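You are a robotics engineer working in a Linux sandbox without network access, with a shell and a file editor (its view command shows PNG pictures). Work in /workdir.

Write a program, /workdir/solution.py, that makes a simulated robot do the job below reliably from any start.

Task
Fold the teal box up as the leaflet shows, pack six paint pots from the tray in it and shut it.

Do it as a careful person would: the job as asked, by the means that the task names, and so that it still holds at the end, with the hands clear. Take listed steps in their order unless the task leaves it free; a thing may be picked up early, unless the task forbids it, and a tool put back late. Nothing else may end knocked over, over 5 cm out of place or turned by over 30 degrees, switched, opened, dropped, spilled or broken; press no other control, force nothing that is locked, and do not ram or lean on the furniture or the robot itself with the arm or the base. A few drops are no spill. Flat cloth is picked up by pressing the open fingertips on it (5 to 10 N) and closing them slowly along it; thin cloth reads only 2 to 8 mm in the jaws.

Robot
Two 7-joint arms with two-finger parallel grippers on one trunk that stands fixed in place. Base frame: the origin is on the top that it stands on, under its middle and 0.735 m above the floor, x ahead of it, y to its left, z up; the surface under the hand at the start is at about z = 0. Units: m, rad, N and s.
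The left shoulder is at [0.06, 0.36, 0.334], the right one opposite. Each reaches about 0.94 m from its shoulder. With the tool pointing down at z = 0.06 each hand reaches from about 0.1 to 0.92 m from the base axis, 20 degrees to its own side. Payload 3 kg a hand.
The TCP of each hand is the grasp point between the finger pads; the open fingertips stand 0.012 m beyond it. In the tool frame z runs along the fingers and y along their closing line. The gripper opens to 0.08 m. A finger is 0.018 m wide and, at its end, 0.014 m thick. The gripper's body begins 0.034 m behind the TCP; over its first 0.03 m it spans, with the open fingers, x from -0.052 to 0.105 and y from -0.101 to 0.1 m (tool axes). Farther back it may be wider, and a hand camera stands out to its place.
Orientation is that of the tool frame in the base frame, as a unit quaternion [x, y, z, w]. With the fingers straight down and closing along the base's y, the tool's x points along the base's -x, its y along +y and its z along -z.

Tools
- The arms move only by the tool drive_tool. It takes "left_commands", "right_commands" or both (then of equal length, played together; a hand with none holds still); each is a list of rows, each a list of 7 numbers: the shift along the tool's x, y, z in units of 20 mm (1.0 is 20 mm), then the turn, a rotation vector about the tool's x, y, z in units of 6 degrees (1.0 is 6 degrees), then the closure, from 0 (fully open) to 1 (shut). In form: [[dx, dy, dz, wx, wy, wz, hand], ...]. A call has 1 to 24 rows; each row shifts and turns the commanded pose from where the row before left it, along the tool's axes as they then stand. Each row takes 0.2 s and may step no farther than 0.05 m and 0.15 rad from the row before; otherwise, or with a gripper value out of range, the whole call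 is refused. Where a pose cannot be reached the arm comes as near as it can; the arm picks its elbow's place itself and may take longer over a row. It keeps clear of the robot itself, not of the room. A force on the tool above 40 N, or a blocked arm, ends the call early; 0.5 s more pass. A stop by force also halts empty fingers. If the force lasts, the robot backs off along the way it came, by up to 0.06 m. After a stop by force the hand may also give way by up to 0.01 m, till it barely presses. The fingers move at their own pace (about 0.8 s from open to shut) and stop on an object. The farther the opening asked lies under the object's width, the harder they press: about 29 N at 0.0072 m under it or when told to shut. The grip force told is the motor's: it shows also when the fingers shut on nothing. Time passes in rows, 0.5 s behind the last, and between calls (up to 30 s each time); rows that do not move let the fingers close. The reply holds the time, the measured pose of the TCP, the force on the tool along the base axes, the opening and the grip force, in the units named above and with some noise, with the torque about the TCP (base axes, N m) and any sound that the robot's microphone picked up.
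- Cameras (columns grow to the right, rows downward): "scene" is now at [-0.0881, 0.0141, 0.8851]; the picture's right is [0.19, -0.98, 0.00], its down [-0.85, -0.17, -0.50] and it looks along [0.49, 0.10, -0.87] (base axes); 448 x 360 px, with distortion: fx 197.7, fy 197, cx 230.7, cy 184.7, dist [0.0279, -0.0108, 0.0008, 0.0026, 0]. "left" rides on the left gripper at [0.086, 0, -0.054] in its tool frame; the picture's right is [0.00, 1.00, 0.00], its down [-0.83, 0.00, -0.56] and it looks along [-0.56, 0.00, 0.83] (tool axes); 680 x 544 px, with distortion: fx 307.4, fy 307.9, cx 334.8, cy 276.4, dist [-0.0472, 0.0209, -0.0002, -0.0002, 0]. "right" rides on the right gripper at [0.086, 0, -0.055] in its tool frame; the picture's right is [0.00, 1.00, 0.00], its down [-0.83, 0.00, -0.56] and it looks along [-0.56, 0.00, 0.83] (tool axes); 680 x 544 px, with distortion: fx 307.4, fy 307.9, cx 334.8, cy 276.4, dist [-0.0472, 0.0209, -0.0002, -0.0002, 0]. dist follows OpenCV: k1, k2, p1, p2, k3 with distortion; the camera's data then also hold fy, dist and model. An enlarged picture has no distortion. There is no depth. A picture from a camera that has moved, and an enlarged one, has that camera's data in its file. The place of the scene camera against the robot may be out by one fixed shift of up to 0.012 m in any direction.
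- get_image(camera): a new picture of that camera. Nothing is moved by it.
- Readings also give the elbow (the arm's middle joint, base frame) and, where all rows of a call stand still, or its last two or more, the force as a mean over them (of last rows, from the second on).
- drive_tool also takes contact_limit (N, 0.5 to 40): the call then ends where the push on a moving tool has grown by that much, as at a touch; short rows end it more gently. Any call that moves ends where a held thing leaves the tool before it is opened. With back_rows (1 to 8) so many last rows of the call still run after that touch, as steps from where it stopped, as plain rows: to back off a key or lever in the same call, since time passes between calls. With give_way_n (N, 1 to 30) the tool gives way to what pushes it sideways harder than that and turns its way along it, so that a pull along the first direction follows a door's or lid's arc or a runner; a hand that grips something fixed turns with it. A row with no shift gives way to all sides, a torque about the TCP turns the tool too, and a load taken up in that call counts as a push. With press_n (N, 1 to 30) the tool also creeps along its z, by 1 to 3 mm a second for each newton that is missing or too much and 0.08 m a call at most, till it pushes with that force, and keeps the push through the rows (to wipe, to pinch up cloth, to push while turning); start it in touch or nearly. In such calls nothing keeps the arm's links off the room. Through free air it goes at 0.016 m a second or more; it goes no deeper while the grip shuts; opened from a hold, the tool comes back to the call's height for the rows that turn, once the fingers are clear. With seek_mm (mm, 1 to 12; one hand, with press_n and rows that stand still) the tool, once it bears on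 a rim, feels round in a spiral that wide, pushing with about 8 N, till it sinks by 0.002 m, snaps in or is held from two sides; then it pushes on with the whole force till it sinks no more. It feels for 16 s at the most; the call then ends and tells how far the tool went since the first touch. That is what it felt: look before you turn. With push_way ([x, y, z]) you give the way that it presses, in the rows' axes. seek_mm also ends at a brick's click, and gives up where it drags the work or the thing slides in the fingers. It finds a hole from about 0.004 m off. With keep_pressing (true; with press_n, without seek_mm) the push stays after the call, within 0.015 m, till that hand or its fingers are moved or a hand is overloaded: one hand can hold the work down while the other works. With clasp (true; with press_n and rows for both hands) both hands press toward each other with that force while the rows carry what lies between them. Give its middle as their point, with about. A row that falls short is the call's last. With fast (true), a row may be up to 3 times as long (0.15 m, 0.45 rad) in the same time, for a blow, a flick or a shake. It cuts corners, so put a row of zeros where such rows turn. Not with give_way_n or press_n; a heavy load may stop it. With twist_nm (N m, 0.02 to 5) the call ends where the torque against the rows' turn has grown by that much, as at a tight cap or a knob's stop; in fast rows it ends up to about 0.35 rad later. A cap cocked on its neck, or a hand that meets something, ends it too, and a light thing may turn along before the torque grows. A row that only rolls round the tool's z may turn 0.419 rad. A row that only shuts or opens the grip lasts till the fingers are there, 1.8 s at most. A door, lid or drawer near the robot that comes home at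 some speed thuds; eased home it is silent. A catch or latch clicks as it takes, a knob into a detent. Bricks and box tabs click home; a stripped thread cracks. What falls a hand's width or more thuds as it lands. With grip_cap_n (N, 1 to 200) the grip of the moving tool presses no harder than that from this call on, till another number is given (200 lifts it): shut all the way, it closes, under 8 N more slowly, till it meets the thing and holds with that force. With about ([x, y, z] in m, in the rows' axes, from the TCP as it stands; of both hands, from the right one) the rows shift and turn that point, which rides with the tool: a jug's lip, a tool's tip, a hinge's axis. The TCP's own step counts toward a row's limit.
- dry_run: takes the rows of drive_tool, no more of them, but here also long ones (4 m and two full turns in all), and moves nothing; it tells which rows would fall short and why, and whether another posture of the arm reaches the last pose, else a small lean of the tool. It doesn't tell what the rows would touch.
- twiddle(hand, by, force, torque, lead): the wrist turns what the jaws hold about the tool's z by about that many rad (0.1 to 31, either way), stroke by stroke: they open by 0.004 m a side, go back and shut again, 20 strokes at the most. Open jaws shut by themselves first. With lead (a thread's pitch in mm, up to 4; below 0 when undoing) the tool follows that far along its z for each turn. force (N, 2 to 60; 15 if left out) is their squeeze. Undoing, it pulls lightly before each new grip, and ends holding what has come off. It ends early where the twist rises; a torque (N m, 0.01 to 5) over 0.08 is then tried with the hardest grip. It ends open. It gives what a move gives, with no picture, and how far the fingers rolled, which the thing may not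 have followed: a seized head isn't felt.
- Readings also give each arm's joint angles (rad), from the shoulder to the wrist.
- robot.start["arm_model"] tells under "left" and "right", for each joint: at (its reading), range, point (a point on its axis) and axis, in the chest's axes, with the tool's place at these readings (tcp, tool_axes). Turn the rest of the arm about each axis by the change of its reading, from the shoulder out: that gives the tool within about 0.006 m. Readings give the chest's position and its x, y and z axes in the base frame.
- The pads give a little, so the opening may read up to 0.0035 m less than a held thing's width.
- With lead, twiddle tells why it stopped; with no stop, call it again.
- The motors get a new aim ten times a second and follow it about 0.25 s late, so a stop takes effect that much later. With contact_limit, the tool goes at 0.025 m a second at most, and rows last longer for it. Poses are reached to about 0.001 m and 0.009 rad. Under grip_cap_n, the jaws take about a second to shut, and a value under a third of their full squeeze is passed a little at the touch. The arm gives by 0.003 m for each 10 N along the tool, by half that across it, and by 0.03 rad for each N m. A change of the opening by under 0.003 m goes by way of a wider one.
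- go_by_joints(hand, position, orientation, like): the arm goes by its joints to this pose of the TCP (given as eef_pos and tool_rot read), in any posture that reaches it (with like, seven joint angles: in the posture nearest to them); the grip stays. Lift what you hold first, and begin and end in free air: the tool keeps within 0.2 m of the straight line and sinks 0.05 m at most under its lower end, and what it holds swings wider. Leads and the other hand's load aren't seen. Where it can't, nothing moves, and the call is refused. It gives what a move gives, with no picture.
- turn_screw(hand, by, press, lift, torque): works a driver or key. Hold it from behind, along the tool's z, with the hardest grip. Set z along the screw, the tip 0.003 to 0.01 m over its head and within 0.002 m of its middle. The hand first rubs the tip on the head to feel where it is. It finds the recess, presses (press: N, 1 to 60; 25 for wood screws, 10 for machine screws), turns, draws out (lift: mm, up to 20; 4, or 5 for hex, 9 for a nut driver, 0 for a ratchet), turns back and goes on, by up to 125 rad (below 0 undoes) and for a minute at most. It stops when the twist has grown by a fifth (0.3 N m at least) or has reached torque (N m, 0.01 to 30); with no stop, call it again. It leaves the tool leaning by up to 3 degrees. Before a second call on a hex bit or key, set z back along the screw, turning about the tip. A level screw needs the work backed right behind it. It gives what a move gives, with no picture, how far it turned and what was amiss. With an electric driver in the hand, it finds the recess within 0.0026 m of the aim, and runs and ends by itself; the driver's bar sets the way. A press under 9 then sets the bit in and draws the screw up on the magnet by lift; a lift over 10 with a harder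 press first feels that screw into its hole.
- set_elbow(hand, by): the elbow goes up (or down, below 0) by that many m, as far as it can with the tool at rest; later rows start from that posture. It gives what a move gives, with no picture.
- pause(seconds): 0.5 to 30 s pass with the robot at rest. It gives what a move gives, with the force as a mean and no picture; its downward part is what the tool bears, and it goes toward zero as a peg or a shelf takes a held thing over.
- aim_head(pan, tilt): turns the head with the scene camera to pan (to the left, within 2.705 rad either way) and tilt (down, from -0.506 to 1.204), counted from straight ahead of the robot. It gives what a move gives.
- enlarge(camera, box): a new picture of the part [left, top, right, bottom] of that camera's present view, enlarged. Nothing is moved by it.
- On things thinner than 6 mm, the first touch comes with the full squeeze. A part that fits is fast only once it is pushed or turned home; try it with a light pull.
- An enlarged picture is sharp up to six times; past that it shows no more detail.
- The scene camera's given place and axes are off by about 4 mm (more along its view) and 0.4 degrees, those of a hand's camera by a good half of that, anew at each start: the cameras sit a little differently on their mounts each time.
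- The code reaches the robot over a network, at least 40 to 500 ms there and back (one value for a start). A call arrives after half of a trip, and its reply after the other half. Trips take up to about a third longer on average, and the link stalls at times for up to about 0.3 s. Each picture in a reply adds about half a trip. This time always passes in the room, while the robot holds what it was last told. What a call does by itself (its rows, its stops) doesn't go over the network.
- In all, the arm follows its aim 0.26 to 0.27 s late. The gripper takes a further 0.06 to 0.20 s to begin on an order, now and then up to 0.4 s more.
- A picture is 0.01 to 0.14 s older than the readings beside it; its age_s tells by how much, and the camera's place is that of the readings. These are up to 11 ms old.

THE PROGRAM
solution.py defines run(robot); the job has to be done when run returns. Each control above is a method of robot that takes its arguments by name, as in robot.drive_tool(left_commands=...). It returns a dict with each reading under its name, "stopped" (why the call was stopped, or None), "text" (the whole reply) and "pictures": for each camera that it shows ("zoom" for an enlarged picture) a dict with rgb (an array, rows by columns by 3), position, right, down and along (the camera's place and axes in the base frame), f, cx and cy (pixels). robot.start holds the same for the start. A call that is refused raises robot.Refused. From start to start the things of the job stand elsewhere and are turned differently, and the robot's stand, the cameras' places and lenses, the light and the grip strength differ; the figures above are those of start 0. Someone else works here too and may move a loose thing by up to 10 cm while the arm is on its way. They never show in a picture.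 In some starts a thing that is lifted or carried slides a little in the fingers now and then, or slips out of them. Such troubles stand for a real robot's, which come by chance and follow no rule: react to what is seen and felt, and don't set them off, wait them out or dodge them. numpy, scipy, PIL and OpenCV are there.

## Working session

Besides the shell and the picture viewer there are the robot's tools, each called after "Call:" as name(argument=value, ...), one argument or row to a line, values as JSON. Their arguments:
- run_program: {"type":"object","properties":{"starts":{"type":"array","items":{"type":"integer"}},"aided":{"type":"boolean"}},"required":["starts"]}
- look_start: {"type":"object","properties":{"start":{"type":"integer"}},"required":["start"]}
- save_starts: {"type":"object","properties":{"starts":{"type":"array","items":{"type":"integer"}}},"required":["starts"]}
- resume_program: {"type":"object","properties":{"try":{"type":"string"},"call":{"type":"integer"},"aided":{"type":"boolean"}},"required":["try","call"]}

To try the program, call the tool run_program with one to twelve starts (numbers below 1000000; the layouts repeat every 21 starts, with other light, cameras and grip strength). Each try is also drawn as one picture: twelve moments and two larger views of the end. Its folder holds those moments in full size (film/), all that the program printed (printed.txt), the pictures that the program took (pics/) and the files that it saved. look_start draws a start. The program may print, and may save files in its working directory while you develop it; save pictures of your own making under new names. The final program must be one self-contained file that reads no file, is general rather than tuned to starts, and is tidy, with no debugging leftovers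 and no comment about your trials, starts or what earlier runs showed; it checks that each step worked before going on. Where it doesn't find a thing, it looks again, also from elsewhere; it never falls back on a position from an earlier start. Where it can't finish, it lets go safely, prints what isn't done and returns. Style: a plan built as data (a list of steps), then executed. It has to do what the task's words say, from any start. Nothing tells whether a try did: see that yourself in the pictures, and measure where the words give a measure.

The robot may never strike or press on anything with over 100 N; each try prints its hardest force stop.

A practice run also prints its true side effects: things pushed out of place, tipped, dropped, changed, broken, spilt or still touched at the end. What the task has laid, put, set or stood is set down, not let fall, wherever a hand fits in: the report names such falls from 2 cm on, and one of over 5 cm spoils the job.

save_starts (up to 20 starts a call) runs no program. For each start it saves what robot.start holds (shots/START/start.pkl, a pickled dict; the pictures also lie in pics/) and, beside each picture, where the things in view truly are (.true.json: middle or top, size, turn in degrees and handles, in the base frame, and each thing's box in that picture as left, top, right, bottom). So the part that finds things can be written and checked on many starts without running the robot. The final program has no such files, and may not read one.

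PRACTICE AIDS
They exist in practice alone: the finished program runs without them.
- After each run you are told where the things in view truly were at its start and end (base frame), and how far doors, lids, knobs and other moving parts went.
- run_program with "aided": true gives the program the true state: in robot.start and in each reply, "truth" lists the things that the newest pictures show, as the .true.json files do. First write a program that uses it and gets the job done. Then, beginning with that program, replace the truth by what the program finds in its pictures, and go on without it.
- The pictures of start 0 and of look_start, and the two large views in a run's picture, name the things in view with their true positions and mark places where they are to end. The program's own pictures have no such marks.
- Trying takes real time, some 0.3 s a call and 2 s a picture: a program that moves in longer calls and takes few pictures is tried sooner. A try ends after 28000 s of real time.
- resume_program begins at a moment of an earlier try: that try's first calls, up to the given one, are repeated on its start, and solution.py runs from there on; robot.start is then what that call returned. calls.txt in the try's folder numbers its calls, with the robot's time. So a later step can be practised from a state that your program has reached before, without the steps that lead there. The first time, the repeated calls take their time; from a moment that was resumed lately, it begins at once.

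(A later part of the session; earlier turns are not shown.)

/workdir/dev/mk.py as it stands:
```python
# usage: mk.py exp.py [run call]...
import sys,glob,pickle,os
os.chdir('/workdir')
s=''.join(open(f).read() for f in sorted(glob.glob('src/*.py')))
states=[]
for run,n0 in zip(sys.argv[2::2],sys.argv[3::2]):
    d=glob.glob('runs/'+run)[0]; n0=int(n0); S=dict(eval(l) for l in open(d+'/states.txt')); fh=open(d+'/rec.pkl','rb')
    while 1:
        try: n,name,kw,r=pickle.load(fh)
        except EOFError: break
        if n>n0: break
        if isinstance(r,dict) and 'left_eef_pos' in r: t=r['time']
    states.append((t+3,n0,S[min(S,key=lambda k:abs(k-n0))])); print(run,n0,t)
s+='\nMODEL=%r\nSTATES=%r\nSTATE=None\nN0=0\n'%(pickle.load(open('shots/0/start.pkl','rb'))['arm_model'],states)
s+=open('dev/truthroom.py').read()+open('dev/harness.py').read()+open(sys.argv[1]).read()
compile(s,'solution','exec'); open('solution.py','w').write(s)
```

```bash
cd /workdir; cat dev/full.py dev/ff.sh dev/lg.sh; tail -n 3 my/mock/{0,10,16,5}.txt; python3 dev/mk.py dev/full.py
```

```text
def main(j):
    j.steps(0)
#!/bin/bash
# lines before each failure: ff.sh RUN [before] [max]
/workdir/dev/lg.sh $1 | grep -m ${3:-1} -B ${2:-10} '^!!' | sed 's/ M o/ o/; s/(the readings are from after the stop); the commanded pose is now the measured one//' | cut -c1-170
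#!/bin/bash
cd /workdir; d=$(ls -d runs/${1}* | tail -1); echo $d $(date +%T); cat $d/log.txt | grep -v 'swing dq=0.0[0-9]$' | grep -v '^ *[~^]*$' | grep -v '^ *T$' | sed "s/  */ /g; s/\[ /[/g; s/ \]/]/g; s/'//g; s/\. / /g; s/\.\]/]/g" | cut -c1-260
==> my/mock/0.txt <==
 r c1.23 p[-90. -67.] cam-126 lean[-18. -27.] gap0  l c2.05 p[ 42. 235.] cam-8 lean[10. 43.] gap80 
== 28 shut the lid t=909 calls 419 cpu 284 [ 0.309  0.084 -2.207]
== 29 take the hands away and see that the box stays shut t=921 calls 425 cpu 284 [ 0.309  0.084 -2.207]

==> my/mock/10.txt <==
   carry r c0.93 p[ 78. -84.] cam-36 lean[41. -4.] gap0  l c0.56 p[ -0. 235.] cam180 lean[-0. 44.] gap80 
== 28 shut the lid t=967 calls 446 cpu 436 [  0.306   0.051 -25.012]
== 29 take the hands away and see that the box stays shut t=978 calls 452 cpu 436 [  0.306   0.051 -25.012]

==> my/mock/16.txt <==
 r c1.16 p[-90. -67.] cam-134 lean[-23. -30.] gap0  l c0.64 p[ 40. 235.] cam-0 lean[-0. 44.] gap80 
== 28 shut the lid t=988 calls 450 cpu 297 [ 0.37  0.12 -2.  ]
== 29 take the hands away and see that the box stays shut t=1000 calls 456 cpu 297 [ 0.37  0.12 -2.  ]

==> my/mock/5.txt <==
    s.q[h]=s.arms[h].follow(s.q[h][None],p[None],R[None])[0]; assert np.isfinite(s.q[h]).all()
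                                                                     ~~~~~~~~~~~~~~~~~~~~~~~^^
AssertionError
```

Call:
run_program(
  starts=[42,43,44,45,47,48,50,52,54,55,56,58],
  aided=true,
)

```text
start 42: the program ran to its end; ended at 1755 s after 1022 calls; force stops 4, the hardest at 57 N; side effects: none; picture: runs/089_start42/film.png
truly, at the start (base frame, m): teal box middle [0.14, 0.191, 0.002], turned -61.0 degrees; paint pot middle [0.276, -0.193, 0.018], turned -148.0 degrees; teal box inside top [0.142, 0.191, 0.003], turned -61.0 degrees; paint pot middle [0.221, -0.232, 0.018], turned -134.0 degrees; paint pot middle [0.18, -0.175, 0.018], turned -162.0 degrees; paint pot middle [0.195, -0.079, 0.018], turned -164.0 degrees; paint pot middle [0.139, -0.119, 0.018], turned -150.0 degrees; paint pot middle [0.235, -0.136, 0.018], turned -136.0 degrees; box leaflet middle [0.599, 0.201, 0.133], turned -91.0 degrees; folded blue t-shirt middle [0.325, -0.517, 0.031], turned -89.0 degrees; folded green t-shirt middle [0.328, -0.513, 0.01], turned -91.0 degrees; teal box right lid wing middle [0.366, 0.201, 0.002], turned to 0.0 degrees (shut 90.0, open 0.0)
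truly, at the end (base frame, m): teal box middle [0.333, 0.396, 0.078], turned -142.0 degrees; paint pot middle [0.465, 0.146, 0.014], turned -88.0 degrees; paint pot middle [0.372, 0.447, 0.028], turned -140.0 degrees; paint pot middle [0.501, 0.158, 0.014], turned -111.0 degrees; teal box lid middle [0.278, 0.465, 0.235], turned to 23.7 degrees (shut 90.0, open 0.0); teal box lid flap middle [0.229, 0.526, 0.285], turned to -0.6 degrees (shut 90.0, open 0.0); teal box back wall middle [0.324, 0.407, 0.176], turned to 34.2 degrees (shut 90.0, open 0.0); teal box right lid wing middle [0.207, 0.426, 0.221], turned to 89.4 degrees (shut 90.0, open 0.0); teal box right back ear middle [0.273, 0.381, 0.15], turned to 93.3 degrees (shut 90.0, open 0.0); teal box left side middle [0.383, 0.468, 0.078], turned to 88.5 degrees (shut 90.0, open 0.0); folded blue t-shirt middle [0.325, -0.517, 0.031], turned -89.0 degrees; teal box right side middle [0.251, 0.363, 0.078], turned to 88.9 degrees (shut 90.0, open 0.0); folded green t-shirt middle [0.328, -0.513, 0.01], turned -91.0 degrees; teal box left front ear middle [0.36, 0.451, 0.005], turned to 89.6 degrees (shut 90.0, open 0.0); teal box inner wall middle [0.315, 0.418, 0.008], turned to 106.8 degrees (shut 90.0, open 0.0); teal box wall top middle [0.3, 0.437, 0.005], turned to 73.3 degrees (shut 90.0, open 0.0)
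truly, parts that move: teal box right lid wing turns from 90 (shut) to 0 (open) degrees: 0 at the start, -0.1 to 166.6 on the way, 89.4 at the end; teal box left lid wing turns from 90 (shut) to 0 (open) degrees: 0 at the start, 0 to 165.4 on the way, 88.3 at the end; teal box lid flap turns from 90 (shut) to 0 (open) degrees: 0 at the start, -49.7 to 112.8 on the way, -0.6 at the end; teal box lid turns from 90 (shut) to 0 (open) degrees: 0 at the start, -1.5 to 54 on the way, 23.7 at the end; teal box left back ear turns from 90 (shut) to 0 (open) degrees: 0 at the start, -3.1 to 172 on the way, 93.7 at the end; teal box back wall turns from 90 (shut) to 0 (open) degrees: -0 at the start, -0.7 to 53.5 on the way, 34.2 at the end; teal box right back ear turns from 90 (shut) to 0 (open) degrees: 0 at the start, -1 to 172 on the way, 93.3 at the end; teal box right side turns from 90 (shut) to 0 (open) degrees: -0 at the start, -0 to 136.3 on the way, 88.9 at the end
Trying to fold up the right side: stopped in row 5 (right hand): the force on the tool passed its limit at 40 N (the readings are from after the stop); the commanded pose is now the measured one
Trying to fold up the left wing: the left lid wing stands at only 9 degrees
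Trying to fold up the left wing: stopped in row 4 (left hand): the force on the tool passed its limit at 40 N (the readings are from after the stop); the commanded pose is now the measured one
Trying to fold up the left wing: stopped in row 4 (left hand): the force on the tool passed its limit at 40 N (the readings are from after the stop); the commanded pose is now the measured one
Trying to shut the lid: stopped in row 16 (left hand): the force on the tool passed its limit at 57 N (the readings are from after the stop); the commanded pose is now the measured one
Trying to shut the lid: the box cannot be made out
Trying to shut the lid: the box cannot be made out
Trying to shut the lid: the box cannot be made out
Trying to shut the lid: the box cannot be made out

start 43: the program ran to its end; ended at 1690 s after 986 calls; force stops 1, the hardest at 40 N; side effects: none; picture: runs/089_start43/film.png
truly, at the start (base frame, m): teal box middle [0.136, 0.187, 0.002], turned -62.0 degrees; paint pot middle [0.214, -0.182, 0.018], turned -1.0 degrees; teal box inside top [0.137, 0.188, 0.003], turned -62.0 degrees; paint pot middle [0.208, -0.112, 0.018], turned -13.0 degrees; paint pot middle [0.134, -0.048, 0.018], turned 1.0 degrees; paint pot middle [0.14, -0.118, 0.018], turned 13.0 degrees; paint pot middle [0.202, -0.042, 0.018], turned 15.0 degrees; paint pot middle [0.146, -0.188, 0.018], turned -15.0 degrees; box leaflet middle [0.539, 0.041, 0.133], turned -108.0 degrees; teal box right lid wing middle [0.361, 0.196, 0.002], turned to 0.0 degrees (shut 90.0, open 0.0)
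truly, at the end (base frame, m): teal box middle [0.307, 0.16, 0.002], turned -4.0 degrees; folded blue t-shirt middle [0.275, -0.467, 0.031], turned -89.0 degrees; folded green t-shirt middle [0.278, -0.463, 0.01], turned -91.0 degrees; teal box back wall middle [0.312, 0.237, 0.027], turned to 87.6 degrees (shut 90.0, open 0.0); teal box right back ear middle [0.367, 0.23, 0.027], turned to 89.6 degrees (shut 90.0, open 0.0); teal box lid middle [0.308, 0.167, 0.052], turned to 92.5 degrees (shut 90.0, open 0.0); teal box right lid wing middle [0.387, 0.159, 0.033], turned to 89.1 degrees (shut 90.0, open 0.0); teal box right side middle [0.391, 0.154, 0.027], turned to 89.3 degrees (shut 90.0, open 0.0)
truly, parts that move: teal box right lid wing turns from 90 (shut) to 0 (open) degrees: 0 at the start, 0 to 165.2 on the way, 89.1 at the end; teal box left lid wing turns from 90 (shut) to 0 (open) degrees: 0 at the start, 0 to 170.2 on the way, 97.5 at the end; teal box lid flap turns from 90 (shut) to 0 (open) degrees: 0 at the start, 0 to 110.6 on the way, 87.2 at the end; teal box lid turns from 90 (shut) to 0 (open) degrees: 0 at the start, -0.9 to 92.5 on the way, 92.5 at the end; teal box left back ear turns from 90 (shut) to 0 (open) degrees: 0 at the start, -3.6 to 172 on the way, 89.5 at the end; teal box back wall turns from 90 (shut) to 0 (open) degrees: -0 at the start, -2.4 to 87.6 on the way, 87.6 at the end; teal box right back ear turns from 90 (shut) to 0 (open) degrees: 0 at the start, -7.1 to 172 on the way, 89.6 at the end; teal box right side turns from 90 (shut) to 0 (open) degrees: -0 at the start, -0 to 138.1 on the way, 89.3 at the end
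Trying to fold up the left wing: the left hand fell short of its aim
Trying to fold up the left wing: the left hand fell short of its aim

start 44: the program ran to its end; ended at 1722 s after 946 calls; force stops 4, the hardest at 54 N; side effects: none; picture: runs/089_start44/film.png
truly, at the start (base frame, m): teal box middle [0.275, 0.22, 0.002], turned -21.0 degrees; paint pot middle [0.133, -0.172, 0.018], turned 76.0 degrees; teal box inside top [0.275, 0.221, 0.003], turned -21.0 degrees; paint pot middle [0.202, -0.184, 0.018], turned 88.0 degrees; paint pot middle [0.271, -0.197, 0.018], turned 60.0 degrees; paint pot middle [0.214, -0.117, 0.018], turned 62.0 degrees; paint pot middle [0.145, -0.105, 0.018], turned 90.0 degrees; paint pot middle [0.283, -0.13, 0.018], turned 74.0 degrees; box leaflet middle [0.554, 0.056, 0.133], turned -107.0 degrees; folded blue t-shirt middle [0.326, -0.467, 0.031], turned -89.0 degrees; folded green t-shirt middle [0.328, -0.463, 0.01], turned -91.0 degrees; teal box right side middle [0.377, 0.181, 0.002], turned to -0.0 degrees (shut 90.0, open 0.0); teal box right front ear middle [0.341, 0.085, 0.002], turned to -0.0 degrees (shut 90.0, open 0.0); teal box right back ear middle [0.413, 0.276, 0.002], turned to 0.0 degrees (shut 90.0, open 0.0); tray middle [0.208, -0.151, 0.005], turned 80.0 degrees; teal box front wall middle [0.238, 0.124, 0.002], turned to -0.0 degrees (shut 90.0, open 0.0)
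truly, at the end (base frame, m): teal box middle [0.313, -0.022, 0.002], turned -46.0 degrees; paint pot middle [0.326, 0.017, 0.017], turned -172.0 degrees; teal box inside top [0.314, -0.02, 0.003], turned -46.0 degrees; paint pot middle [0.282, 0.013, 0.017], turned 174.0 degrees; paint pot middle [0.312, -0.025, 0.017], turned 98.0 degrees; paint pot middle [0.267, -0.032, 0.017], turned 22.0 degrees; paint pot middle [0.355, -0.05, 0.017], turned -159.0 degrees; paint pot middle [0.32, -0.066, 0.017], turned 46.0 degrees; folded blue t-shirt middle [0.326, -0.467, 0.031], turned -89.0 degrees; folded green t-shirt middle [0.328, -0.463, 0.01], turned -91.0 degrees; teal box left lid wing middle [0.339, 0.115, 0.112], turned to 87.8 degrees (shut 90.0, open 0.0); teal box lid flap middle [0.422, 0.083, 0.195], turned to 3.6 degrees (shut 90.0, open 0.0)
truly, parts that move: teal box right side turns from 90 (shut) to 0 (open) degrees: -0 at the start, -0 to 136.9 on the way, 88.9 at the end; teal box right front ear turns from 90 (shut) to 0 (open) degrees: -0 at the start, -4.7 to 142.8 on the way, 89.6 at the end; teal box right back ear turns from 90 (shut) to 0 (open) degrees: 0 at the start, -4.7 to 172 on the way, 102 at the end; teal box front wall turns from 90 (shut) to 0 (open) degrees: -0 at the start, -0 to 90.6 on the way, 89.5 at the end; teal box wall top turns from 90 (shut) to 0 (open) degrees: -0 at the start, -0.4 to 87.7 on the way, 80.9 at the end; teal box lid flap turns from 90 (shut) to 0 (open) degrees: 0 at the start, -36.5 to 111.7 on the way, 3.6 at the end; teal box lid turns from 90 (shut) to 0 (open) degrees: 0 at the start, -0.8 to 89 on the way, 36.6 at the end; teal box left lid wing turns from 90 (shut) to 0 (open) degrees: 0 at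 the start, 0 to 164.8 on the way, 87.8 at the end
Trying to shut the lid: the lid stands at only 67 degrees
Trying to shut the lid: the box is not where it was
Trying to shut the lid: stopped in row 22 (right hand): the force on the tool passed its limit at 50 N (the readings are from after the stop); the commanded pose is now the measured one
Trying to shut the lid: stopped in row 24 (right hand): the force on the tool passed its limit at 52 N (the readings are from after the stop); the commanded pose is now the measured one
Trying to shut the lid: stopped in row 20 (right hand): the force on the tool passed its limit at 54 N (the readings are from after the stop); the commanded pose is now the measured one

start 45: the program ran to its end; ended at 1374 s after 943 calls; force stops 1, the hardest at 40 N; side effects: none; picture: runs/089_start45/film.png
truly, at the start (base frame, m): teal box middle [0.079, 0.175, 0.002], turned -81.0 degrees; paint pot middle [0.134, -0.117, 0.018], turned 25.0 degrees; teal box inside top [0.081, 0.176, 0.003], turned -81.0 degrees; paint pot middle [0.202, -0.24, 0.018], turned 9.0 degrees; paint pot middle [0.228, -0.145, 0.018], turned 11.0 degrees; paint pot middle [0.194, -0.084, 0.018], turned 39.0 degrees; paint pot middle [0.262, -0.207, 0.018], turned 23.0 degrees; paint pot middle [0.168, -0.178, 0.018], turned 37.0 degrees; box leaflet middle [0.589, 0.08, 0.133], turned -90.0 degrees; folded blue t-shirt middle [0.326, -0.517, 0.031], turned -89.0 degrees; folded green t-shirt middle [0.329, -0.513, 0.01], turned -91.0 degrees; teal box lid flap middle [0.367, 0.22, 0.002], turned to 0.0 degrees (shut 90.0, open 0.0); teal box right lid wing middle [0.294, 0.109, 0.002], turned to 0.0 degrees (shut 90.0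, open 0.0); teal box lid middle [0.276, 0.206, 0.002], turned to 0.0 degrees (shut 90.0, open 0.0)
truly, at the end (base frame, m): teal box middle [0.314, 0.117, 0.002], turned -8.0 degrees; folded blue t-shirt middle [0.326, -0.517, 0.031], turned -89.0 degrees; folded green t-shirt middle [0.329, -0.513, 0.01], turned -91.0 degrees; teal box back wall middle [0.325, 0.194, 0.027], turned to 87.5 degrees (shut 90.0, open 0.0)
truly, parts that move: teal box lid flap turns from 90 (shut) to 0 (open) degrees: 0 at the start, 0 to 115.2 on the way, 86.8 at the end; teal box right lid wing turns from 90 (shut) to 0 (open) degrees: 0 at the start, -0.1 to 164.7 on the way, 87.9 at the end; teal box lid turns from 90 (shut) to 0 (open) degrees: 0 at the start, -0.6 to 92.9 on the way, 92.9 at the end; teal box left lid wing turns from 90 (shut) to 0 (open) degrees: 0 at the start, 0 to 167.3 on the way, 88.5 at the end; teal box left back ear turns from 90 (shut) to 0 (open) degrees: 0 at the start, -0.9 to 172 on the way, 89.4 at the end; teal box back wall turns from 90 (shut) to 0 (open) degrees: -0 at the start, -0.6 to 87.5 on the way, 87.5 at the end; teal box right back ear turns from 90 (shut) to 0 (open) degrees: 0 at the start, -7.5 to 172 on the way, 89.5 at the end; teal box right side turns from 90 (shut) to 0 (open) degrees: -0 at the start, -0.1 to 138.3 on the way, 89.3 at the end
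Trying to pack pot 4: the left hand fell short of its aim
Trying to pack pot 4: the left hand fell short of its aim
Trying to shut the lid: stopped in row 14 (right hand): the force on the tool passed its limit at 40 N (the readings are from after the stop); the commanded pose is now the measured one

start 47: the program ran to its end; ended at 2766 s after 1185 calls; force stops 14, the hardest at 41 N; side effects: none; picture: runs/089_start47/film.png
truly, at the start (base frame, m): teal box middle [0.141, 0.18, 0.002], turned -93.0 degrees; paint pot middle [0.105, -0.131, 0.018], turned -108.0 degrees; teal box inside top [0.143, 0.18, 0.003], turned -93.0 degrees; paint pot middle [0.255, -0.093, 0.018], turned -106.0 degrees; paint pot middle [0.173, -0.145, 0.018], turned -120.0 degrees; paint pot middle [0.242, -0.159, 0.018], turned -92.0 degrees; paint pot middle [0.118, -0.065, 0.018], turned -122.0 degrees; paint pot middle [0.187, -0.079, 0.018], turned -94.0 degrees; box leaflet middle [0.565, 0.191, 0.133], turned -77.0 degrees; teal box lid flap middle [0.432, 0.163, 0.002], turned to 0.0 degrees (shut 90.0, open 0.0); teal box lid middle [0.34, 0.168, 0.002], turned to 0.0 degrees (shut 90.0, open 0.0); teal box left lid wing middle [0.349, 0.267, 0.002], turned to 0.0 degrees (shut 90.0, open 0.0); teal box right lid wing middle [0.337, 0.069, 0.002], turned to 0.0 degrees (shut 90.0, open 0.0); folded blue t-shirt middle [0.275, -0.517, 0.031], turned -89.0 degrees; folded green t-shirt middle [0.278, -0.513, 0.01], turned -91.0 degrees; teal box back wall middle [0.243, 0.174, 0.002], turned to -0.0 degrees (shut 90.0, open 0.0)
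truly, at the end (base frame, m): teal box middle [0.385, 0.052, 0.002], turned 27.0 degrees; paint pot middle [0.105, -0.131, 0.018], turned -108.0 degrees; teal box inside top [0.385, 0.053, 0.003], turned 27.0 degrees; paint pot middle [0.255, -0.093, 0.018], turned -106.0 degrees; paint pot middle [0.173, -0.145, 0.018], turned -120.0 degrees; paint pot middle [0.242, -0.159, 0.018], turned -92.0 degrees; paint pot middle [0.118, -0.065, 0.018], turned -122.0 degrees; paint pot middle [0.187, -0.079, 0.018], turned -94.0 degrees; folded blue t-shirt middle [0.275, -0.517, 0.031], turned -89.0 degrees; folded green t-shirt middle [0.278, -0.513, 0.01], turned -91.0 degrees; teal box lid flap middle [0.253, 0.312, 0.002], turned to -0.0 degrees (shut 90.0, open 0.0); teal box right lid wing middle [0.381, 0.277, 0.002], turned to 0.1 degrees (shut 90.0, open 0.0); teal box lid middle [0.295, 0.229, 0.002], turned to 0.0 degrees (shut 90.0, open 0.0); box leaflet middle [0.566, 0.191, 0.133], turned -77.0 degrees; teal box right back ear middle [0.41, 0.164, 0.035], turned to 56.3 degrees (shut 90.0, open 0.0)
truly, parts that move: teal box lid flap turns from 90 (shut) to 0 (open) degrees: 0 at the start, 0 to 0.3 on the way, -0 at the end; teal box lid turns from 90 (shut) to 0 (open) degrees: 0 at the start, -0.1 to 2.5 on the way, 0 at the end; teal box left lid wing turns from 90 (shut) to 0 (open) degrees: 0 at the start, 0 to 0.3 on the way, 0.1 at the end; teal box right lid wing turns from 90 (shut) to 0 (open) degrees: 0 at the start, 0 to 0.3 on the way, 0.1 at the end; teal box back wall turns from 90 (shut) to 0 (open) degrees: -0 at the start, -3.1 to 6.3 on the way, -0.4 at the end; teal box left back ear turns from 90 (shut) to 0 (open) degrees: 0 at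 the start, -1.1 to 139.9 on the way, 56.4 at the end; teal box left side turns from 90 (shut) to 0 (open) degrees: -0 at the start, -0 to 136.2 on the way, 66.1 at the end; door lever turns from 0 (shut) to 40 (open) degrees: -0 at the start, -0 to -0 on the way, -0 at the end
Trying to roll the inner wall over the ears and click its tabs in: the tabs did not click into their slots
Trying to roll the inner wall over the ears and click its tabs in: the tabs did not click into their slots
Trying to roll the inner wall over the ears and click its tabs in: the tabs did not click into their slots
Trying to roll the inner wall over the ears and click its tabs in: the tabs did not click into their slots
Trying to roll the inner wall over the ears and click its tabs in: the tabs did not click into their slots

start 48: the program ran to its end; ended at 1481 s after 912 calls; force stops 1, the hardest at 40 N; side effects: none; picture: runs/089_start48/film.png
truly, at the start (base frame, m): teal box middle [0.17, 0.205, 0.002], turned -100.0 degrees; paint pot middle [0.117, -0.133, 0.018], turned -63.0 degrees; teal box inside top [0.172, 0.205, 0.003], turned -100.0 degrees; paint pot middle [0.205, -0.175, 0.018], turned -61.0 degrees; paint pot middle [0.183, -0.11, 0.018], turned -75.0 degrees; paint pot middle [0.072, -0.219, 0.018], turned -77.0 degrees; paint pot middle [0.139, -0.197, 0.018], turned -89.0 degrees; paint pot middle [0.051, -0.155, 0.018], turned -91.0 degrees; box leaflet middle [0.603, 0.106, 0.133], turned -89.0 degrees; folded blue t-shirt middle [0.326, -0.467, 0.031], turned -89.0 degrees; folded green t-shirt middle [0.328, -0.463, 0.01], turned -91.0 degrees; teal box lid flap middle [0.457, 0.155, 0.002], turned to 0.0 degrees (shut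 90.0, open 0.0); teal box right lid wing middle [0.352, 0.073, 0.002], turned to 0.0 degrees (shut 90.0, open 0.0); teal box lid middle [0.366, 0.171, 0.002], turned to 0.0 degrees (shut 90.0, open 0.0); teal box left lid wing middle [0.386, 0.268, 0.002], turned to 0.0 degrees (shut 90.0, open 0.0)
truly, at the end (base frame, m): teal box middle [0.321, 0.144, 0.002], turned -2.0 degrees; folded blue t-shirt middle [0.326, -0.467, 0.031], turned -89.0 degrees; folded green t-shirt middle [0.328, -0.463, 0.01], turned -91.0 degrees; teal box back wall middle [0.324, 0.222, 0.027], turned to 87.6 degrees (shut 90.0, open 0.0); teal box lid middle [0.322, 0.151, 0.052], turned to 92.9 degrees (shut 90.0, open 0.0)
truly, parts that move: teal box lid flap turns from 90 (shut) to 0 (open) degrees: 0 at the start, 0 to 121.6 on the way, 86.8 at the end; teal box right lid wing turns from 90 (shut) to 0 (open) degrees: 0 at the start, 0 to 163.6 on the way, 88.4 at the end; teal box lid turns from 90 (shut) to 0 (open) degrees: 0 at the start, -0.5 to 92.9 on the way, 92.9 at the end; teal box left lid wing turns from 90 (shut) to 0 (open) degrees: 0 at the start, 0 to 167.7 on the way, 90.1 at the end; teal box left back ear turns from 90 (shut) to 0 (open) degrees: 0 at the start, -2.8 to 172 on the way, 89.4 at the end; teal box left side turns from 90 (shut) to 0 (open) degrees: -0 at the start, -0 to 135.9 on the way, 89.4 at the end; teal box back wall turns from 90 (shut) to 0 (open) degrees: -0 at the start, -0.6 to 87.6 on the way, 87.6 at the end; teal box left front ear turns from 90 (shut) to 0 (open) degrees: -0 at the start, -2.9 to 142.7 on the way, 89.6 at the end
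Trying to lift the edge of the inner wall: the inner wall stands at only 13 degrees
Trying to fold up the right wing: stopped in row 4 (right hand): the force on the tool passed its limit at 40 N (the readings are from after the stop); the commanded pose is now the measured one

start 50: the program ran to its end; ended at 1426 s after 834 calls; force stops 2, the hardest at 40 N; side effects: none; picture: runs/089_start50/film.png
truly, at the start (base frame, m): teal box middle [0.187, 0.181, 0.002], turned -119.0 degrees; paint pot middle [0.272, -0.084, 0.018], turned -82.0 degrees; teal box inside top [0.189, 0.18, 0.003], turned -119.0 degrees; paint pot middle [0.148, -0.18, 0.018], turned -84.0 degrees; paint pot middle [0.217, -0.165, 0.018], turned -96.0 degrees; paint pot middle [0.285, -0.151, 0.018], turned -68.0 degrees; paint pot middle [0.135, -0.113, 0.018], turned -98.0 degrees; paint pot middle [0.203, -0.099, 0.018], turned -70.0 degrees; box leaflet middle [0.633, 0.174, 0.133], turned -99.0 degrees; teal box lid flap middle [0.442, 0.04, 0.002], turned to 0.0 degrees (shut 90.0, open 0.0); teal box left lid wing middle [0.412, 0.169, 0.002], turned to 0.0 degrees (shut 90.0, open 0.0); teal box lid middle [0.361, 0.084, 0.002], turned to 0.0 degrees (shut 90.0, open 0.0); teal box right lid wing middle [0.316, -0.004, 0.002], turned to 0.0 degrees (shut 90.0, open 0.0); teal box left back ear middle [0.329, 0.228, 0.002], turned to 0.0 degrees (shut 90.0, open 0.0); folded blue t-shirt middle [0.325, -0.467, 0.031], turned -89.0 degrees; folded green t-shirt middle [0.328, -0.463, 0.01], turned -91.0 degrees
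truly, at the end (base frame, m): teal box middle [0.368, 0.123, 0.002], turned -2.0 degrees; folded blue t-shirt middle [0.325, -0.467, 0.031], turned -89.0 degrees; folded green t-shirt middle [0.328, -0.463, 0.01], turned -91.0 degrees; teal box back wall middle [0.37, 0.201, 0.027], turned to 87.5 degrees (shut 90.0, open 0.0); teal box right back ear middle [0.426, 0.194, 0.027], turned to 89.5 degrees (shut 90.0, open 0.0)
truly, parts that move: teal box lid flap turns from 90 (shut) to 0 (open) degrees: 0 at the start, 0 to 115.8 on the way, 87.2 at the end; teal box left lid wing turns from 90 (shut) to 0 (open) degrees: 0 at the start, 0 to 165.2 on the way, 89.2 at the end; teal box lid turns from 90 (shut) to 0 (open) degrees: 0 at the start, -0.6 to 92.5 on the way, 92.5 at the end; teal box right lid wing turns from 90 (shut) to 0 (open) degrees: 0 at the start, 0 to 166.3 on the way, 89.4 at the end; teal box left back ear turns from 90 (shut) to 0 (open) degrees: 0 at the start, -0.9 to 172 on the way, 89.4 at the end; teal box back wall turns from 90 (shut) to 0 (open) degrees: -0 at the start, -0.8 to 87.5 on the way, 87.5 at the end; teal box left side turns from 90 (shut) to 0 (open) degrees: -0 at the start, -0 to 136.6 on the way, 89.5 at the end; teal box left front ear turns from 90 (shut) to 0 (open) degrees: -0 at the start, -4 to 143.2 on the way, 89.6 at the end

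start 52: the program ran to its end; ended at 1617 s after 993 calls; force stops 0; side effects: none; picture: runs/089_start52/film.png
truly, at the start (base frame, m): teal box middle [0.054, 0.172, 0.002], turned -59.0 degrees; paint pot middle [0.156, -0.213, 0.018], turned -15.0 degrees; teal box inside top [0.055, 0.173, 0.003], turned -59.0 degrees; paint pot middle [0.149, -0.143, 0.018], turned 13.0 degrees; paint pot middle [0.223, -0.207, 0.018], turned -1.0 degrees; paint pot middle [0.217, -0.137, 0.018], turned -13.0 degrees; paint pot middle [0.143, -0.073, 0.018], turned 1.0 degrees; paint pot middle [0.21, -0.067, 0.018], turned 15.0 degrees; box leaflet middle [0.562, 0.091, 0.133], turned -92.0 degrees; folded blue t-shirt middle [0.275, -0.517, 0.031], turned -89.0 degrees; folded green t-shirt middle [0.278, -0.513, 0.01], turned -91.0 degrees; teal box right lid wing middle [0.278, 0.193, 0.002], turned to 0.0 degrees (shut 90.0, open 0.0)
truly, at the end (base frame, m): teal box middle [0.334, 0.15, 0.002], turned -6.0 degrees; folded blue t-shirt middle [0.275, -0.517, 0.031], turned -89.0 degrees; folded green t-shirt middle [0.278, -0.513, 0.01], turned -91.0 degrees; teal box back wall middle [0.343, 0.227, 0.027], turned to 87.5 degrees (shut 90.0, open 0.0); teal box right back ear middle [0.397, 0.217, 0.027], turned to 89.4 degrees (shut 90.0, open 0.0); teal box lid middle [0.335, 0.157, 0.053], turned to 92.4 degrees (shut 90.0, open 0.0); teal box left lid wing middle [0.257, 0.162, 0.033], turned to 93.1 degrees (shut 90.0, open 0.0)
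truly, parts that move: teal box right lid wing turns from 90 (shut) to 0 (open) degrees: 0 at the start, -0.1 to 164.5 on the way, 88.2 at the end; teal box lid flap turns from 90 (shut) to 0 (open) degrees: 0 at the start, 0 to 110.7 on the way, 87.3 at the end; teal box left lid wing turns from 90 (shut) to 0 (open) degrees: 0 at the start, -0.1 to 170.4 on the way, 93.1 at the end; teal box lid turns from 90 (shut) to 0 (open) degrees: 0 at the start, -0.8 to 92.4 on the way, 92.4 at the end; teal box right back ear turns from 90 (shut) to 0 (open) degrees: 0 at the start, -3.6 to 172 on the way, 89.4 at the end; teal box right side turns from 90 (shut) to 0 (open) degrees: -0 at the start, -0 to 136.4 on the way, 89.7 at the end; teal box right front ear turns from 90 (shut) to 0 (open) degrees: -0 at the start, -3.6 to 142.3 on the way, 89.6 at the end; teal box back wall turns from 90 (shut) to 0 (open) degrees: -0 at the start, -3.2 to 87.5 on the way, 87.5 at the end
Trying to lift the edge of the inner wall: the inner wall stands at only 14 degrees
Trying to fold up the right wing: the right lid wing stands at only 6 degrees
Trying to fold up the left wing: the left hand fell short of its aim

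start 54: the program ran to its end; ended at 1349 s after 936 calls; force stops 1, the hardest at 40 N; side effects: none; picture: runs/089_start54/film.png
truly, at the start (base frame, m): teal box middle [0.13, 0.184, 0.002], turned -83.0 degrees; paint pot middle [0.118, -0.056, 0.018], turned 170.0 degrees; teal box inside top [0.131, 0.184, 0.003], turned -83.0 degrees; paint pot middle [0.181, -0.131, 0.018], turned -176.0 degrees; paint pot middle [0.175, -0.201, 0.018], turned 172.0 degrees; paint pot middle [0.186, -0.061, 0.018], turned 156.0 degrees; paint pot middle [0.108, -0.196, 0.018], turned -174.0 degrees; paint pot middle [0.113, -0.126, 0.018], turned 158.0 degrees; box leaflet middle [0.593, 0.136, 0.133], turned -110.0 degrees; folded blue t-shirt middle [0.326, -0.467, 0.031], turned -89.0 degrees; folded green t-shirt middle [0.328, -0.463, 0.01], turned -91.0 degrees; teal box right lid wing middle [0.343, 0.11, 0.002], turned to 0.0 degrees (shut 90.0, open 0.0); teal box lid flap middle [0.419, 0.219, 0.002], turned to 0.0 degrees (shut 90.0, open 0.0); teal box lid middle [0.328, 0.208, 0.002], turned to 0.0 degrees (shut 90.0, open 0.0); teal box right back ear middle [0.244, 0.087, 0.002], turned to 0.0 degrees (shut 90.0, open 0.0)
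truly, at the end (base frame, m): teal box middle [0.354, 0.132, 0.002], turned -4.0 degrees; folded blue t-shirt middle [0.326, -0.467, 0.031], turned -89.0 degrees; folded green t-shirt middle [0.328, -0.463, 0.01], turned -91.0 degrees; teal box back wall middle [0.36, 0.209, 0.027], turned to 87.5 degrees (shut 90.0, open 0.0); teal box right back ear middle [0.415, 0.201, 0.027], turned to 89.5 degrees (shut 90.0, open 0.0); teal box lid middle [0.355, 0.139, 0.053], turned to 92.0 degrees (shut 90.0, open 0.0)
truly, parts that move: teal box right lid wing turns from 90 (shut) to 0 (open) degrees: 0 at the start, 0 to 165.7 on the way, 88.5 at the end; teal box lid flap turns from 90 (shut) to 0 (open) degrees: 0 at the start, 0 to 116.7 on the way, 87.6 at the end; teal box lid turns from 90 (shut) to 0 (open) degrees: 0 at the start, -0.6 to 92 on the way, 92 at the end; teal box right back ear turns from 90 (shut) to 0 (open) degrees: 0 at the start, -4 to 172 on the way, 89.5 at the end; teal box left lid wing turns from 90 (shut) to 0 (open) degrees: 0 at the start, 0 to 167.7 on the way, 88.8 at the end; teal box left back ear turns from 90 (shut) to 0 (open) degrees: 0 at the start, -3 to 172 on the way, 89.5 at the end; teal box left side turns from 90 (shut) to 0 (open) degrees: -0 at the start, -0 to 136 on the way, 89.2 at the end; teal box back wall turns from 90 (shut) to 0 (open) degrees: -0 at the start, -0.9 to 87.5 on the way, 87.5 at the end
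Trying to fold up the right side: stopped in row 1 (left hand): the force on the tool passed its limit at 40 N (the readings are from after the stop); the commanded pose is now the measured one

start 55: the program ran to its end; ended at 1929 s after 1059 calls; force stops 9, the hardest at 64 N; side effects: none; picture: runs/089_start55/film.png
truly, at the start (base frame, m): teal box middle [0.054, 0.179, 0.002], turned -91.0 degrees; paint pot middle [0.248, -0.069, 0.018], turned 99.0 degrees; teal box inside top [0.056, 0.179, 0.003], turned -91.0 degrees; paint pot middle [0.181, -0.087, 0.018], turned 87.0 degrees; paint pot middle [0.132, -0.171, 0.018], turned 101.0 degrees; paint pot middle [0.199, -0.153, 0.018], turned 113.0 degrees; paint pot middle [0.113, -0.106, 0.018], turned 115.0 degrees; paint pot middle [0.267, -0.134, 0.018], turned 85.0 degrees; box leaflet middle [0.54, 0.057, 0.133], turned -97.0 degrees; folded blue t-shirt middle [0.275, -0.517, 0.031], turned -89.0 degrees; folded green t-shirt middle [0.278, -0.513, 0.01], turned -91.0 degrees; teal box lid flap middle [0.346, 0.172, 0.002], turned to 0.0 degrees (shut 90.0, open 0.0)
truly, at the end (base frame, m): teal box middle [0.362, 0.063, 0.002], turned -15.0 degrees; paint pot middle [0.342, 0.106, 0.017], turned 95.0 degrees; teal box inside top [0.362, 0.064, 0.003], turned -15.0 degrees; paint pot middle [0.309, 0.074, 0.017], turned 68.0 degrees; paint pot middle [0.355, 0.057, 0.017], turned 147.0 degrees; paint pot middle [0.329, 0.022, 0.017], turned 136.0 degrees; paint pot middle [0.406, 0.068, 0.017], turned 172.0 degrees; paint pot middle [0.385, 0.024, 0.017], turned 110.0 degrees; folded blue t-shirt middle [0.275, -0.517, 0.031], turned -89.0 degrees;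 teal box lid flap middle [0.408, 0.235, 0.181], turned to 33.7 degrees (shut 90.0, open 0.0); folded green t-shirt middle [0.278, -0.513, 0.01], turned -91.0 degrees; teal box left lid wing middle [0.32, 0.212, 0.108], turned to 90.8 degrees (shut 90.0, open 0.0); teal box lid middle [0.4, 0.207, 0.097], turned to 26.0 degrees (shut 90.0, open 0.0); teal box right lid wing middle [0.478, 0.17, 0.108], turned to 73.9 degrees (shut 90.0, open 0.0)
truly, parts that move: teal box lid flap turns from 90 (shut) to 0 (open) degrees: 0 at the start, -4.3 to 117.4 on the way, 33.7 at the end; teal box left lid wing turns from 90 (shut) to 0 (open) degrees: 0 at the start, 0 to 167.3 on the way, 90.8 at the end; teal box left back ear turns from 90 (shut) to 0 (open) degrees: 0 at the start, -1 to 172 on the way, 91.7 at the end; teal box lid turns from 90 (shut) to 0 (open) degrees: 0 at the start, -0.8 to 57.7 on the way, 26 at the end; teal box right lid wing turns from 90 (shut) to 0 (open) degrees: 0 at the start, 0 to 166.5 on the way, 73.9 at the end; teal box right back ear turns from 90 (shut) to 0 (open) degrees: 0 at the start, -3.6 to 172 on the way, 94.1 at the end; teal box back wall turns from 90 (shut) to 0 (open) degrees: -0 at the start, -1.8 to 37.9 on the way, 33.5 at the end; teal box right side turns from 90 (shut) to 0 (open) degrees: -0 at the start, -0.1 to 136.4 on the way, 88.8 at the end
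Trying to shut the lid: stopped in row 18 (left hand): the force on the tool passed its limit at 40 N (the readings are from after the stop); the commanded pose is now the measured one
Trying to shut the lid: stopped in row 13 (left hand): the force on the tool passed its limit at 56 N (the readings are from after the stop); the commanded pose is now the measured one
Trying to shut the lid: stopped in row 8 (left hand): the force on the tool passed its limit at 46 N (the readings are from after the stop); the commanded pose is now the measured one
Trying to shut the lid: stopped in row 7 (left hand): the force on the tool passed its limit at 45 N (the readings are from after the stop); the commanded pose is now the measured one
Trying to shut the lid: stopped in row 8 (left hand): the force on the tool passed its limit at 64 N (the readings are from after the stop); the commanded pose is now the measured one

start 56: the program ran to its end; ended at 1388 s after 932 calls; force stops 3, the hardest at 43 N; side effects: none; picture: runs/089_start56/film.png
truly, at the start (base frame, m): teal box middle [0.185, 0.128, 0.002], turned -68.0 degrees; paint pot middle [0.113, -0.247, 0.018], turned -165.0 degrees; teal box inside top [0.187, 0.129, 0.003], turned -68.0 degrees; paint pot middle [0.169, -0.102, 0.018], turned 165.0 degrees; paint pot middle [0.181, -0.241, 0.018], turned -179.0 degrees; paint pot middle [0.101, -0.108, 0.018], turned 179.0 degrees; paint pot middle [0.107, -0.178, 0.018], turned 167.0 degrees; paint pot middle [0.175, -0.171, 0.018], turned -167.0 degrees; box leaflet middle [0.628, 0.021, 0.133], turned -98.0 degrees; teal box right lid wing middle [0.41, 0.113, 0.002], turned to 0.0 degrees (shut 90.0, open 0.0); teal box right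 back ear middle [0.321, 0.065, 0.002], turned to 0.0 degrees (shut 90.0, open 0.0)
truly, at the end (base frame, m): teal box middle [0.373, 0.123, 0.002], turned -3.0 degrees; folded blue t-shirt middle [0.325, -0.517, 0.031], turned -89.0 degrees; folded green t-shirt middle [0.328, -0.513, 0.01], turned -91.0 degrees; teal box back wall middle [0.377, 0.201, 0.027], turned to 87.5 degrees (shut 90.0, open 0.0); teal box right back ear middle [0.432, 0.193, 0.027], turned to 89.4 degrees (shut 90.0, open 0.0)
truly, parts that move: teal box right lid wing turns from 90 (shut) to 0 (open) degrees: 0 at the start, -0.1 to 163.7 on the way, 87.8 at the end; teal box right back ear turns from 90 (shut) to 0 (open) degrees: 0 at the start, -2.8 to 172 on the way, 89.4 at the end; teal box left lid wing turns from 90 (shut) to 0 (open) degrees: 0 at the start, 0 to 167.4 on the way, 89 at the end; teal box left back ear turns from 90 (shut) to 0 (open) degrees: 0 at the start, -1.1 to 172 on the way, 89.4 at the end; teal box lid flap turns from 90 (shut) to 0 (open) degrees: 0 at the start, -0.1 to 116.7 on the way, 87.2 at the end; teal box lid turns from 90 (shut) to 0 (open) degrees: 0 at the start, -0.8 to 92.4 on the way, 92.4 at the end; teal box back wall turns from 90 (shut) to 0 (open) degrees: -0 at the start, -2.8 to 87.5 on the way, 87.5 at the end; teal box right side turns from 90 (shut) to 0 (open) degrees: -0 at the start, -0 to 135.9 on the way, 89.2 at the end
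Trying to lift the edge of the inner wall: stopped in row 2 (right hand): the force on the tool passed its limit at 40 N (the readings are from after the stop); the commanded pose is now the measured one

start 58: the program ran to its end; ended at 1740 s after 996 calls; force stops 1, the hardest at 40 N; side effects: none; picture: runs/089_start58/film.png
truly, at the start (base frame, m): teal box middle [0.118, 0.202, 0.002], turned -80.0 degrees; paint pot middle [0.165, -0.07, 0.018], turned 35.0 degrees; teal box inside top [0.119, 0.202, 0.003], turned -80.0 degrees; paint pot middle [0.133, -0.008, 0.018], turned 23.0 degrees; paint pot middle [0.225, -0.038, 0.018], turned 9.0 degrees; paint pot middle [0.193, 0.024, 0.018], turned 37.0 degrees; paint pot middle [0.197, -0.132, 0.018], turned 7.0 degrees; paint pot middle [0.257, -0.1, 0.018], turned 21.0 degrees; box leaflet middle [0.624, 0.146, 0.133], turned -101.0 degrees; teal box lid flap middle [0.405, 0.251, 0.002], turned to 0.0 degrees (shut 90.0, open 0.0); teal box lid middle [0.314, 0.236, 0.002], turned to 0.0 degrees (shut 90.0, open 0.0); teal box left lid wing middle [0.301, 0.334, 0.002], turned to 0.0 degrees (shut 90.0, open 0.0); teal box right lid wing middle [0.334, 0.139, 0.002], turned to 0.0 degrees (shut 90.0, open 0.0); folded blue t-shirt middle [0.325, -0.367, 0.031], turned -89.0 degrees; folded green t-shirt middle [0.328, -0.363, 0.01], turned -91.0 degrees; teal box back wall middle [0.219, 0.219, 0.002], turned to -0.0 degrees (shut 90.0, open 0.0)
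truly, at the end (base frame, m): teal box middle [0.37, 0.125, 0.002], turned 0.0 degrees; folded blue t-shirt middle [0.325, -0.367, 0.031], turned -89.0 degrees; folded green t-shirt middle [0.328, -0.363, 0.01], turned -91.0 degrees; teal box back wall middle [0.37, 0.203, 0.027], turned to 87.5 degrees (shut 90.0, open 0.0); teal box right back ear middle [0.426, 0.198, 0.027], turned to 89.5 degrees (shut 90.0, open 0.0); teal box lid middle [0.37, 0.132, 0.052], turned to 92.5 degrees (shut 90.0, open 0.0)
truly, parts that move: teal box lid flap turns from 90 (shut) to 0 (open) degrees: 0 at the start, 0 to 108.5 on the way, 87.2 at the end; teal box lid turns from 90 (shut) to 0 (open) degrees: 0 at the start, -0.6 to 92.5 on the way, 92.5 at the end; teal box left lid wing turns from 90 (shut) to 0 (open) degrees: 0 at the start, 0 to 169.1 on the way, 90.4 at the end; teal box right lid wing turns from 90 (shut) to 0 (open) degrees: 0 at the start, -0.1 to 164.8 on the way, 88.1 at the end; teal box back wall turns from 90 (shut) to 0 (open) degrees: -0 at the start, -1.7 to 87.5 on the way, 87.5 at the end; teal box left back ear turns from 90 (shut) to 0 (open) degrees: 0 at the start, -3.2 to 172 on the way, 89.5 at the end; teal box left side turns from 90 (shut) to 0 (open) degrees: -0 at the start, -0 to 136.1 on the way, 90.2 at the end; teal box right back ear turns from 90 (shut) to 0 (open) degrees: 0 at the start, -1 to 172 on the way, 89.5 at the end
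Trying to bring the blank within reach of both hands: the tray is not where it was
```

```bash
cd /workdir
cat > dev/st.sh <<'EOF'
#!/bin/bash
# log of one step: st.sh RUN STEP [maxlines] [skip]
/workdir/dev/lg.sh $1 | sed -n "/^== $(($2-1)) /,/^== $2 /p" | sed 's/ M o/ o/; s/(the readings are from after the stop); the commanded pose is now the measured one//; s/the force on the tool passed its limit//; s/ t[0-9]* / /' | cut -c1-150 | head -${3:-30} | tail -n +${4:-1}
EOF
chmod +x dev/st.sh; for s in 42 55 45; do dev/st.sh 089_start$s 28 12; done;  dev/st.sh 089_start44 28 28
```

```text
== 27 pack pot 6 call 916 real 2963 cpu 385
 opt r c1.06 p[-90 -67] cam59 lean[-15 -26] gap0
 opt l c1.87 p[42 239] cam-8 lean[10 43] gap80
923 r [-90.6 -67.4 128.3] F [-0.1 -0 0.4] o0.0 h-0
924 l [42 278.9 176.6] F [-0.1 -0 -0] o79.7 h-0
 V928 a0.90 n468 d0.5 [305 112 -4] e[-0.8 -0.2 0] WT=89(+13) IW=92(-11) 
929 r [-91.3 -67.1 71] F [-0.1 -0.1 -0.9] o0.0 h1
930 r [-91.1 -66.6 67.8] F [0.9 -0.3 7.6] o0.0 h-0
931 l [40.8 110.9 192.8] F [0.1 0.6 0.6] o80.1 h12
932 l [46.7 -37.3 163.2] F [0.1 5.8 8.7] o80.2 h5 stopped in row 16 (left hand):  at 57 N 
!! Trying to shut the lid: stopped in row 16 (left hand):  at 57 N 
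933 r [-90.4 -65.4 158.8] F [-0.2 0.4 -0.2] o0.0 h0
== 27 pack pot 6 call 900 real 3305 cpu 506
 BETTER?
 BETTER [0.321 0.086 -11.842]
 opt r c0.83 p[-29 -74] cam-1 lean[-0 -0] gap0
906 r [-30.3 -73.1 97] F [0.1 0.2 0.1] o56.7 h0
 V910 a0.90 n314 d0.7 [306 103 -6] e[0.6 -0.1 0.1] 
911 r [-29.3 -72.5 42.2] F [0.2 0 4.5] o56.7 h1
912 r [-29.5 -72.4 42.4] F [0.3 1.4 5.2] o9.2 h0
913 r [-22.3 -85.3 42.1] F [-2.1 0.3 6.5] o9.2 h-0
914 r [-22.2 -85.5 42.1] F [0.1 -0.3 0.5] o40.5 h0
915 r [-21.4 -86.8 97.4] F [0.7 -0 -0.3] o40.5 h-1
 V918 a0.91 n337 d0.7 [320 87 -12] e[0.8 0.1 -0] WT=89(+6) 
== 27 pack pot 6 call 875 real 2921 cpu 457
 opt r c1.06 p[-91 -69] cam59 lean[-17 -31] gap0
 opt l c1.80 p[42 239] cam-8 lean[10 43] gap80
883 r [-91 -68.7 128.1] F [-0 0.3 -0] o0.1 h0
884 l [42.4 278.9 174.8] F [-0 -0.4 -0.1] o79.6 h0
 V888 a0.90 n481 d0.5 [309 124 -3] e[-0 -0 0.1] 
889 r [-90.7 -68.3 71.4] F [-0.2 0.8 0.1] o0.1 h-0
890 r [-90.8 -68.3 68.1] F [0.7 -1 7.7] o0.1 h-0
891 l [41.9 112.2 192.5] F [-0.3 0.7 0.3] o79.7 h11
892 l [41.5 -14.2 171.2] F [-0.5 0.7 0.9] o79.7 h4 stopped in row 14 (right hand):  at 40 N 
!! Trying to shut the lid: stopped in row 14 (right hand):  at 40 N 
893 r [-90.5 -68.3 158.6] F [0.5 -0.4 0] o0.1 h0
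== 27 pack pot 6 call 804 real 3155 cpu 527
 opt r c1.23 p[-88 -67] cam-139 lean[-18 -30] gap0
 opt l c2.06 p[40 240] cam-0 lean[-0 44] gap80
811 r [-88.1 -67 130.4] F [0.1 0.2 0.1] o0.0 h-0
812 l [40.3 280.1 173.1] F [-0.3 -0.2 -0] o79.6 h0
 V816 a0.89 n569 d0.4 [313 146 -4] e[-0.1 0.7 0] WT=89(+7) 
817 r [-88.6 -67.2 73.3] F [0.6 0.4 -0.4] o0.0 h0
818 r [-88.3 -66.8 70.3] F [1.1 -0.7 8.4] o0.0 h0
819 l [40.7 113.7 191.3] F [0.1 0.9 0] o79.2 h11
820 l [40.9 -64.1 116.9] F [1.9 1.1 5] o79.2 h13
821 l [40.3 -47.1 112] F [0.3 -0.8 2.3] o63.7 h13
822 l [40.4 -49.9 109] F [-2.5 0.7 8.9] o63.8 h9
823 l [40.7 -50.4 108.4] F [-5.9 -0.1 17.8] o58.1 h12
824 l [40.8 -47.5 102.6] F [1.3 -2.3 1.8] o51.5 h11
825 l [40.4 -43.9 103.5] F [2.5 -2.4 2.5] o42.9 h10
826 l [40.6 -41.2 102.4] F [1.9 -1.6 2.5] o33.6 h12
827 l [40.4 -44.6 93.9] F [2.5 -2 1.1] o33.6 h13
828 l [39.5 -47.5 84.9] F [0.3 0.1 0.9] o33.2 h12
829 r [-87.3 -67.8 75.6] F [0.3 -0.9 -0.1] o0.0 h1
830 r [-101 -89.8 106.6] F [-0.4 0.5 0.2] o0.0 h1
831 l [38.9 -60.2 69.6] F [1.3 -0.6 2.3] o56.2 h0
832 l [39.1 -59.8 129.2] F [-1 0.6 0.9] o56.2 h0
 V835 a0.67 n332 d0.6 [307 156 1] e[0.1 0.8 -0.1] WT=89(+8) BW=88(+70) LID=67(-3) FLAP=111(+117) LLW=88 RLW=88 RBE=92(-3) 
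!! Trying to shut the lid: the lid stands at only 67 degrees
836 l [39.6 -72.7 159.6] F [0.1 0.8 0.3] o56.3 h0
837 r [-103.2 -90.4 152.7] F [0.4 0.1 0.3] o0.0 h-0
 V846 a0.81 n128 d0.9 [308 156 1] e[1.2 0.4 -0.1] WT=89(+8) BW=100(+54) LID=79(+32) FLAP=111(+113) LBE=97(+8) 
 pots True [[-52, -1], [-29, -38], [-28, 36], [-7, -1], [32, -23], [39, 16]] [0 0.7 0.7 0.6 0.4 1.1]
```

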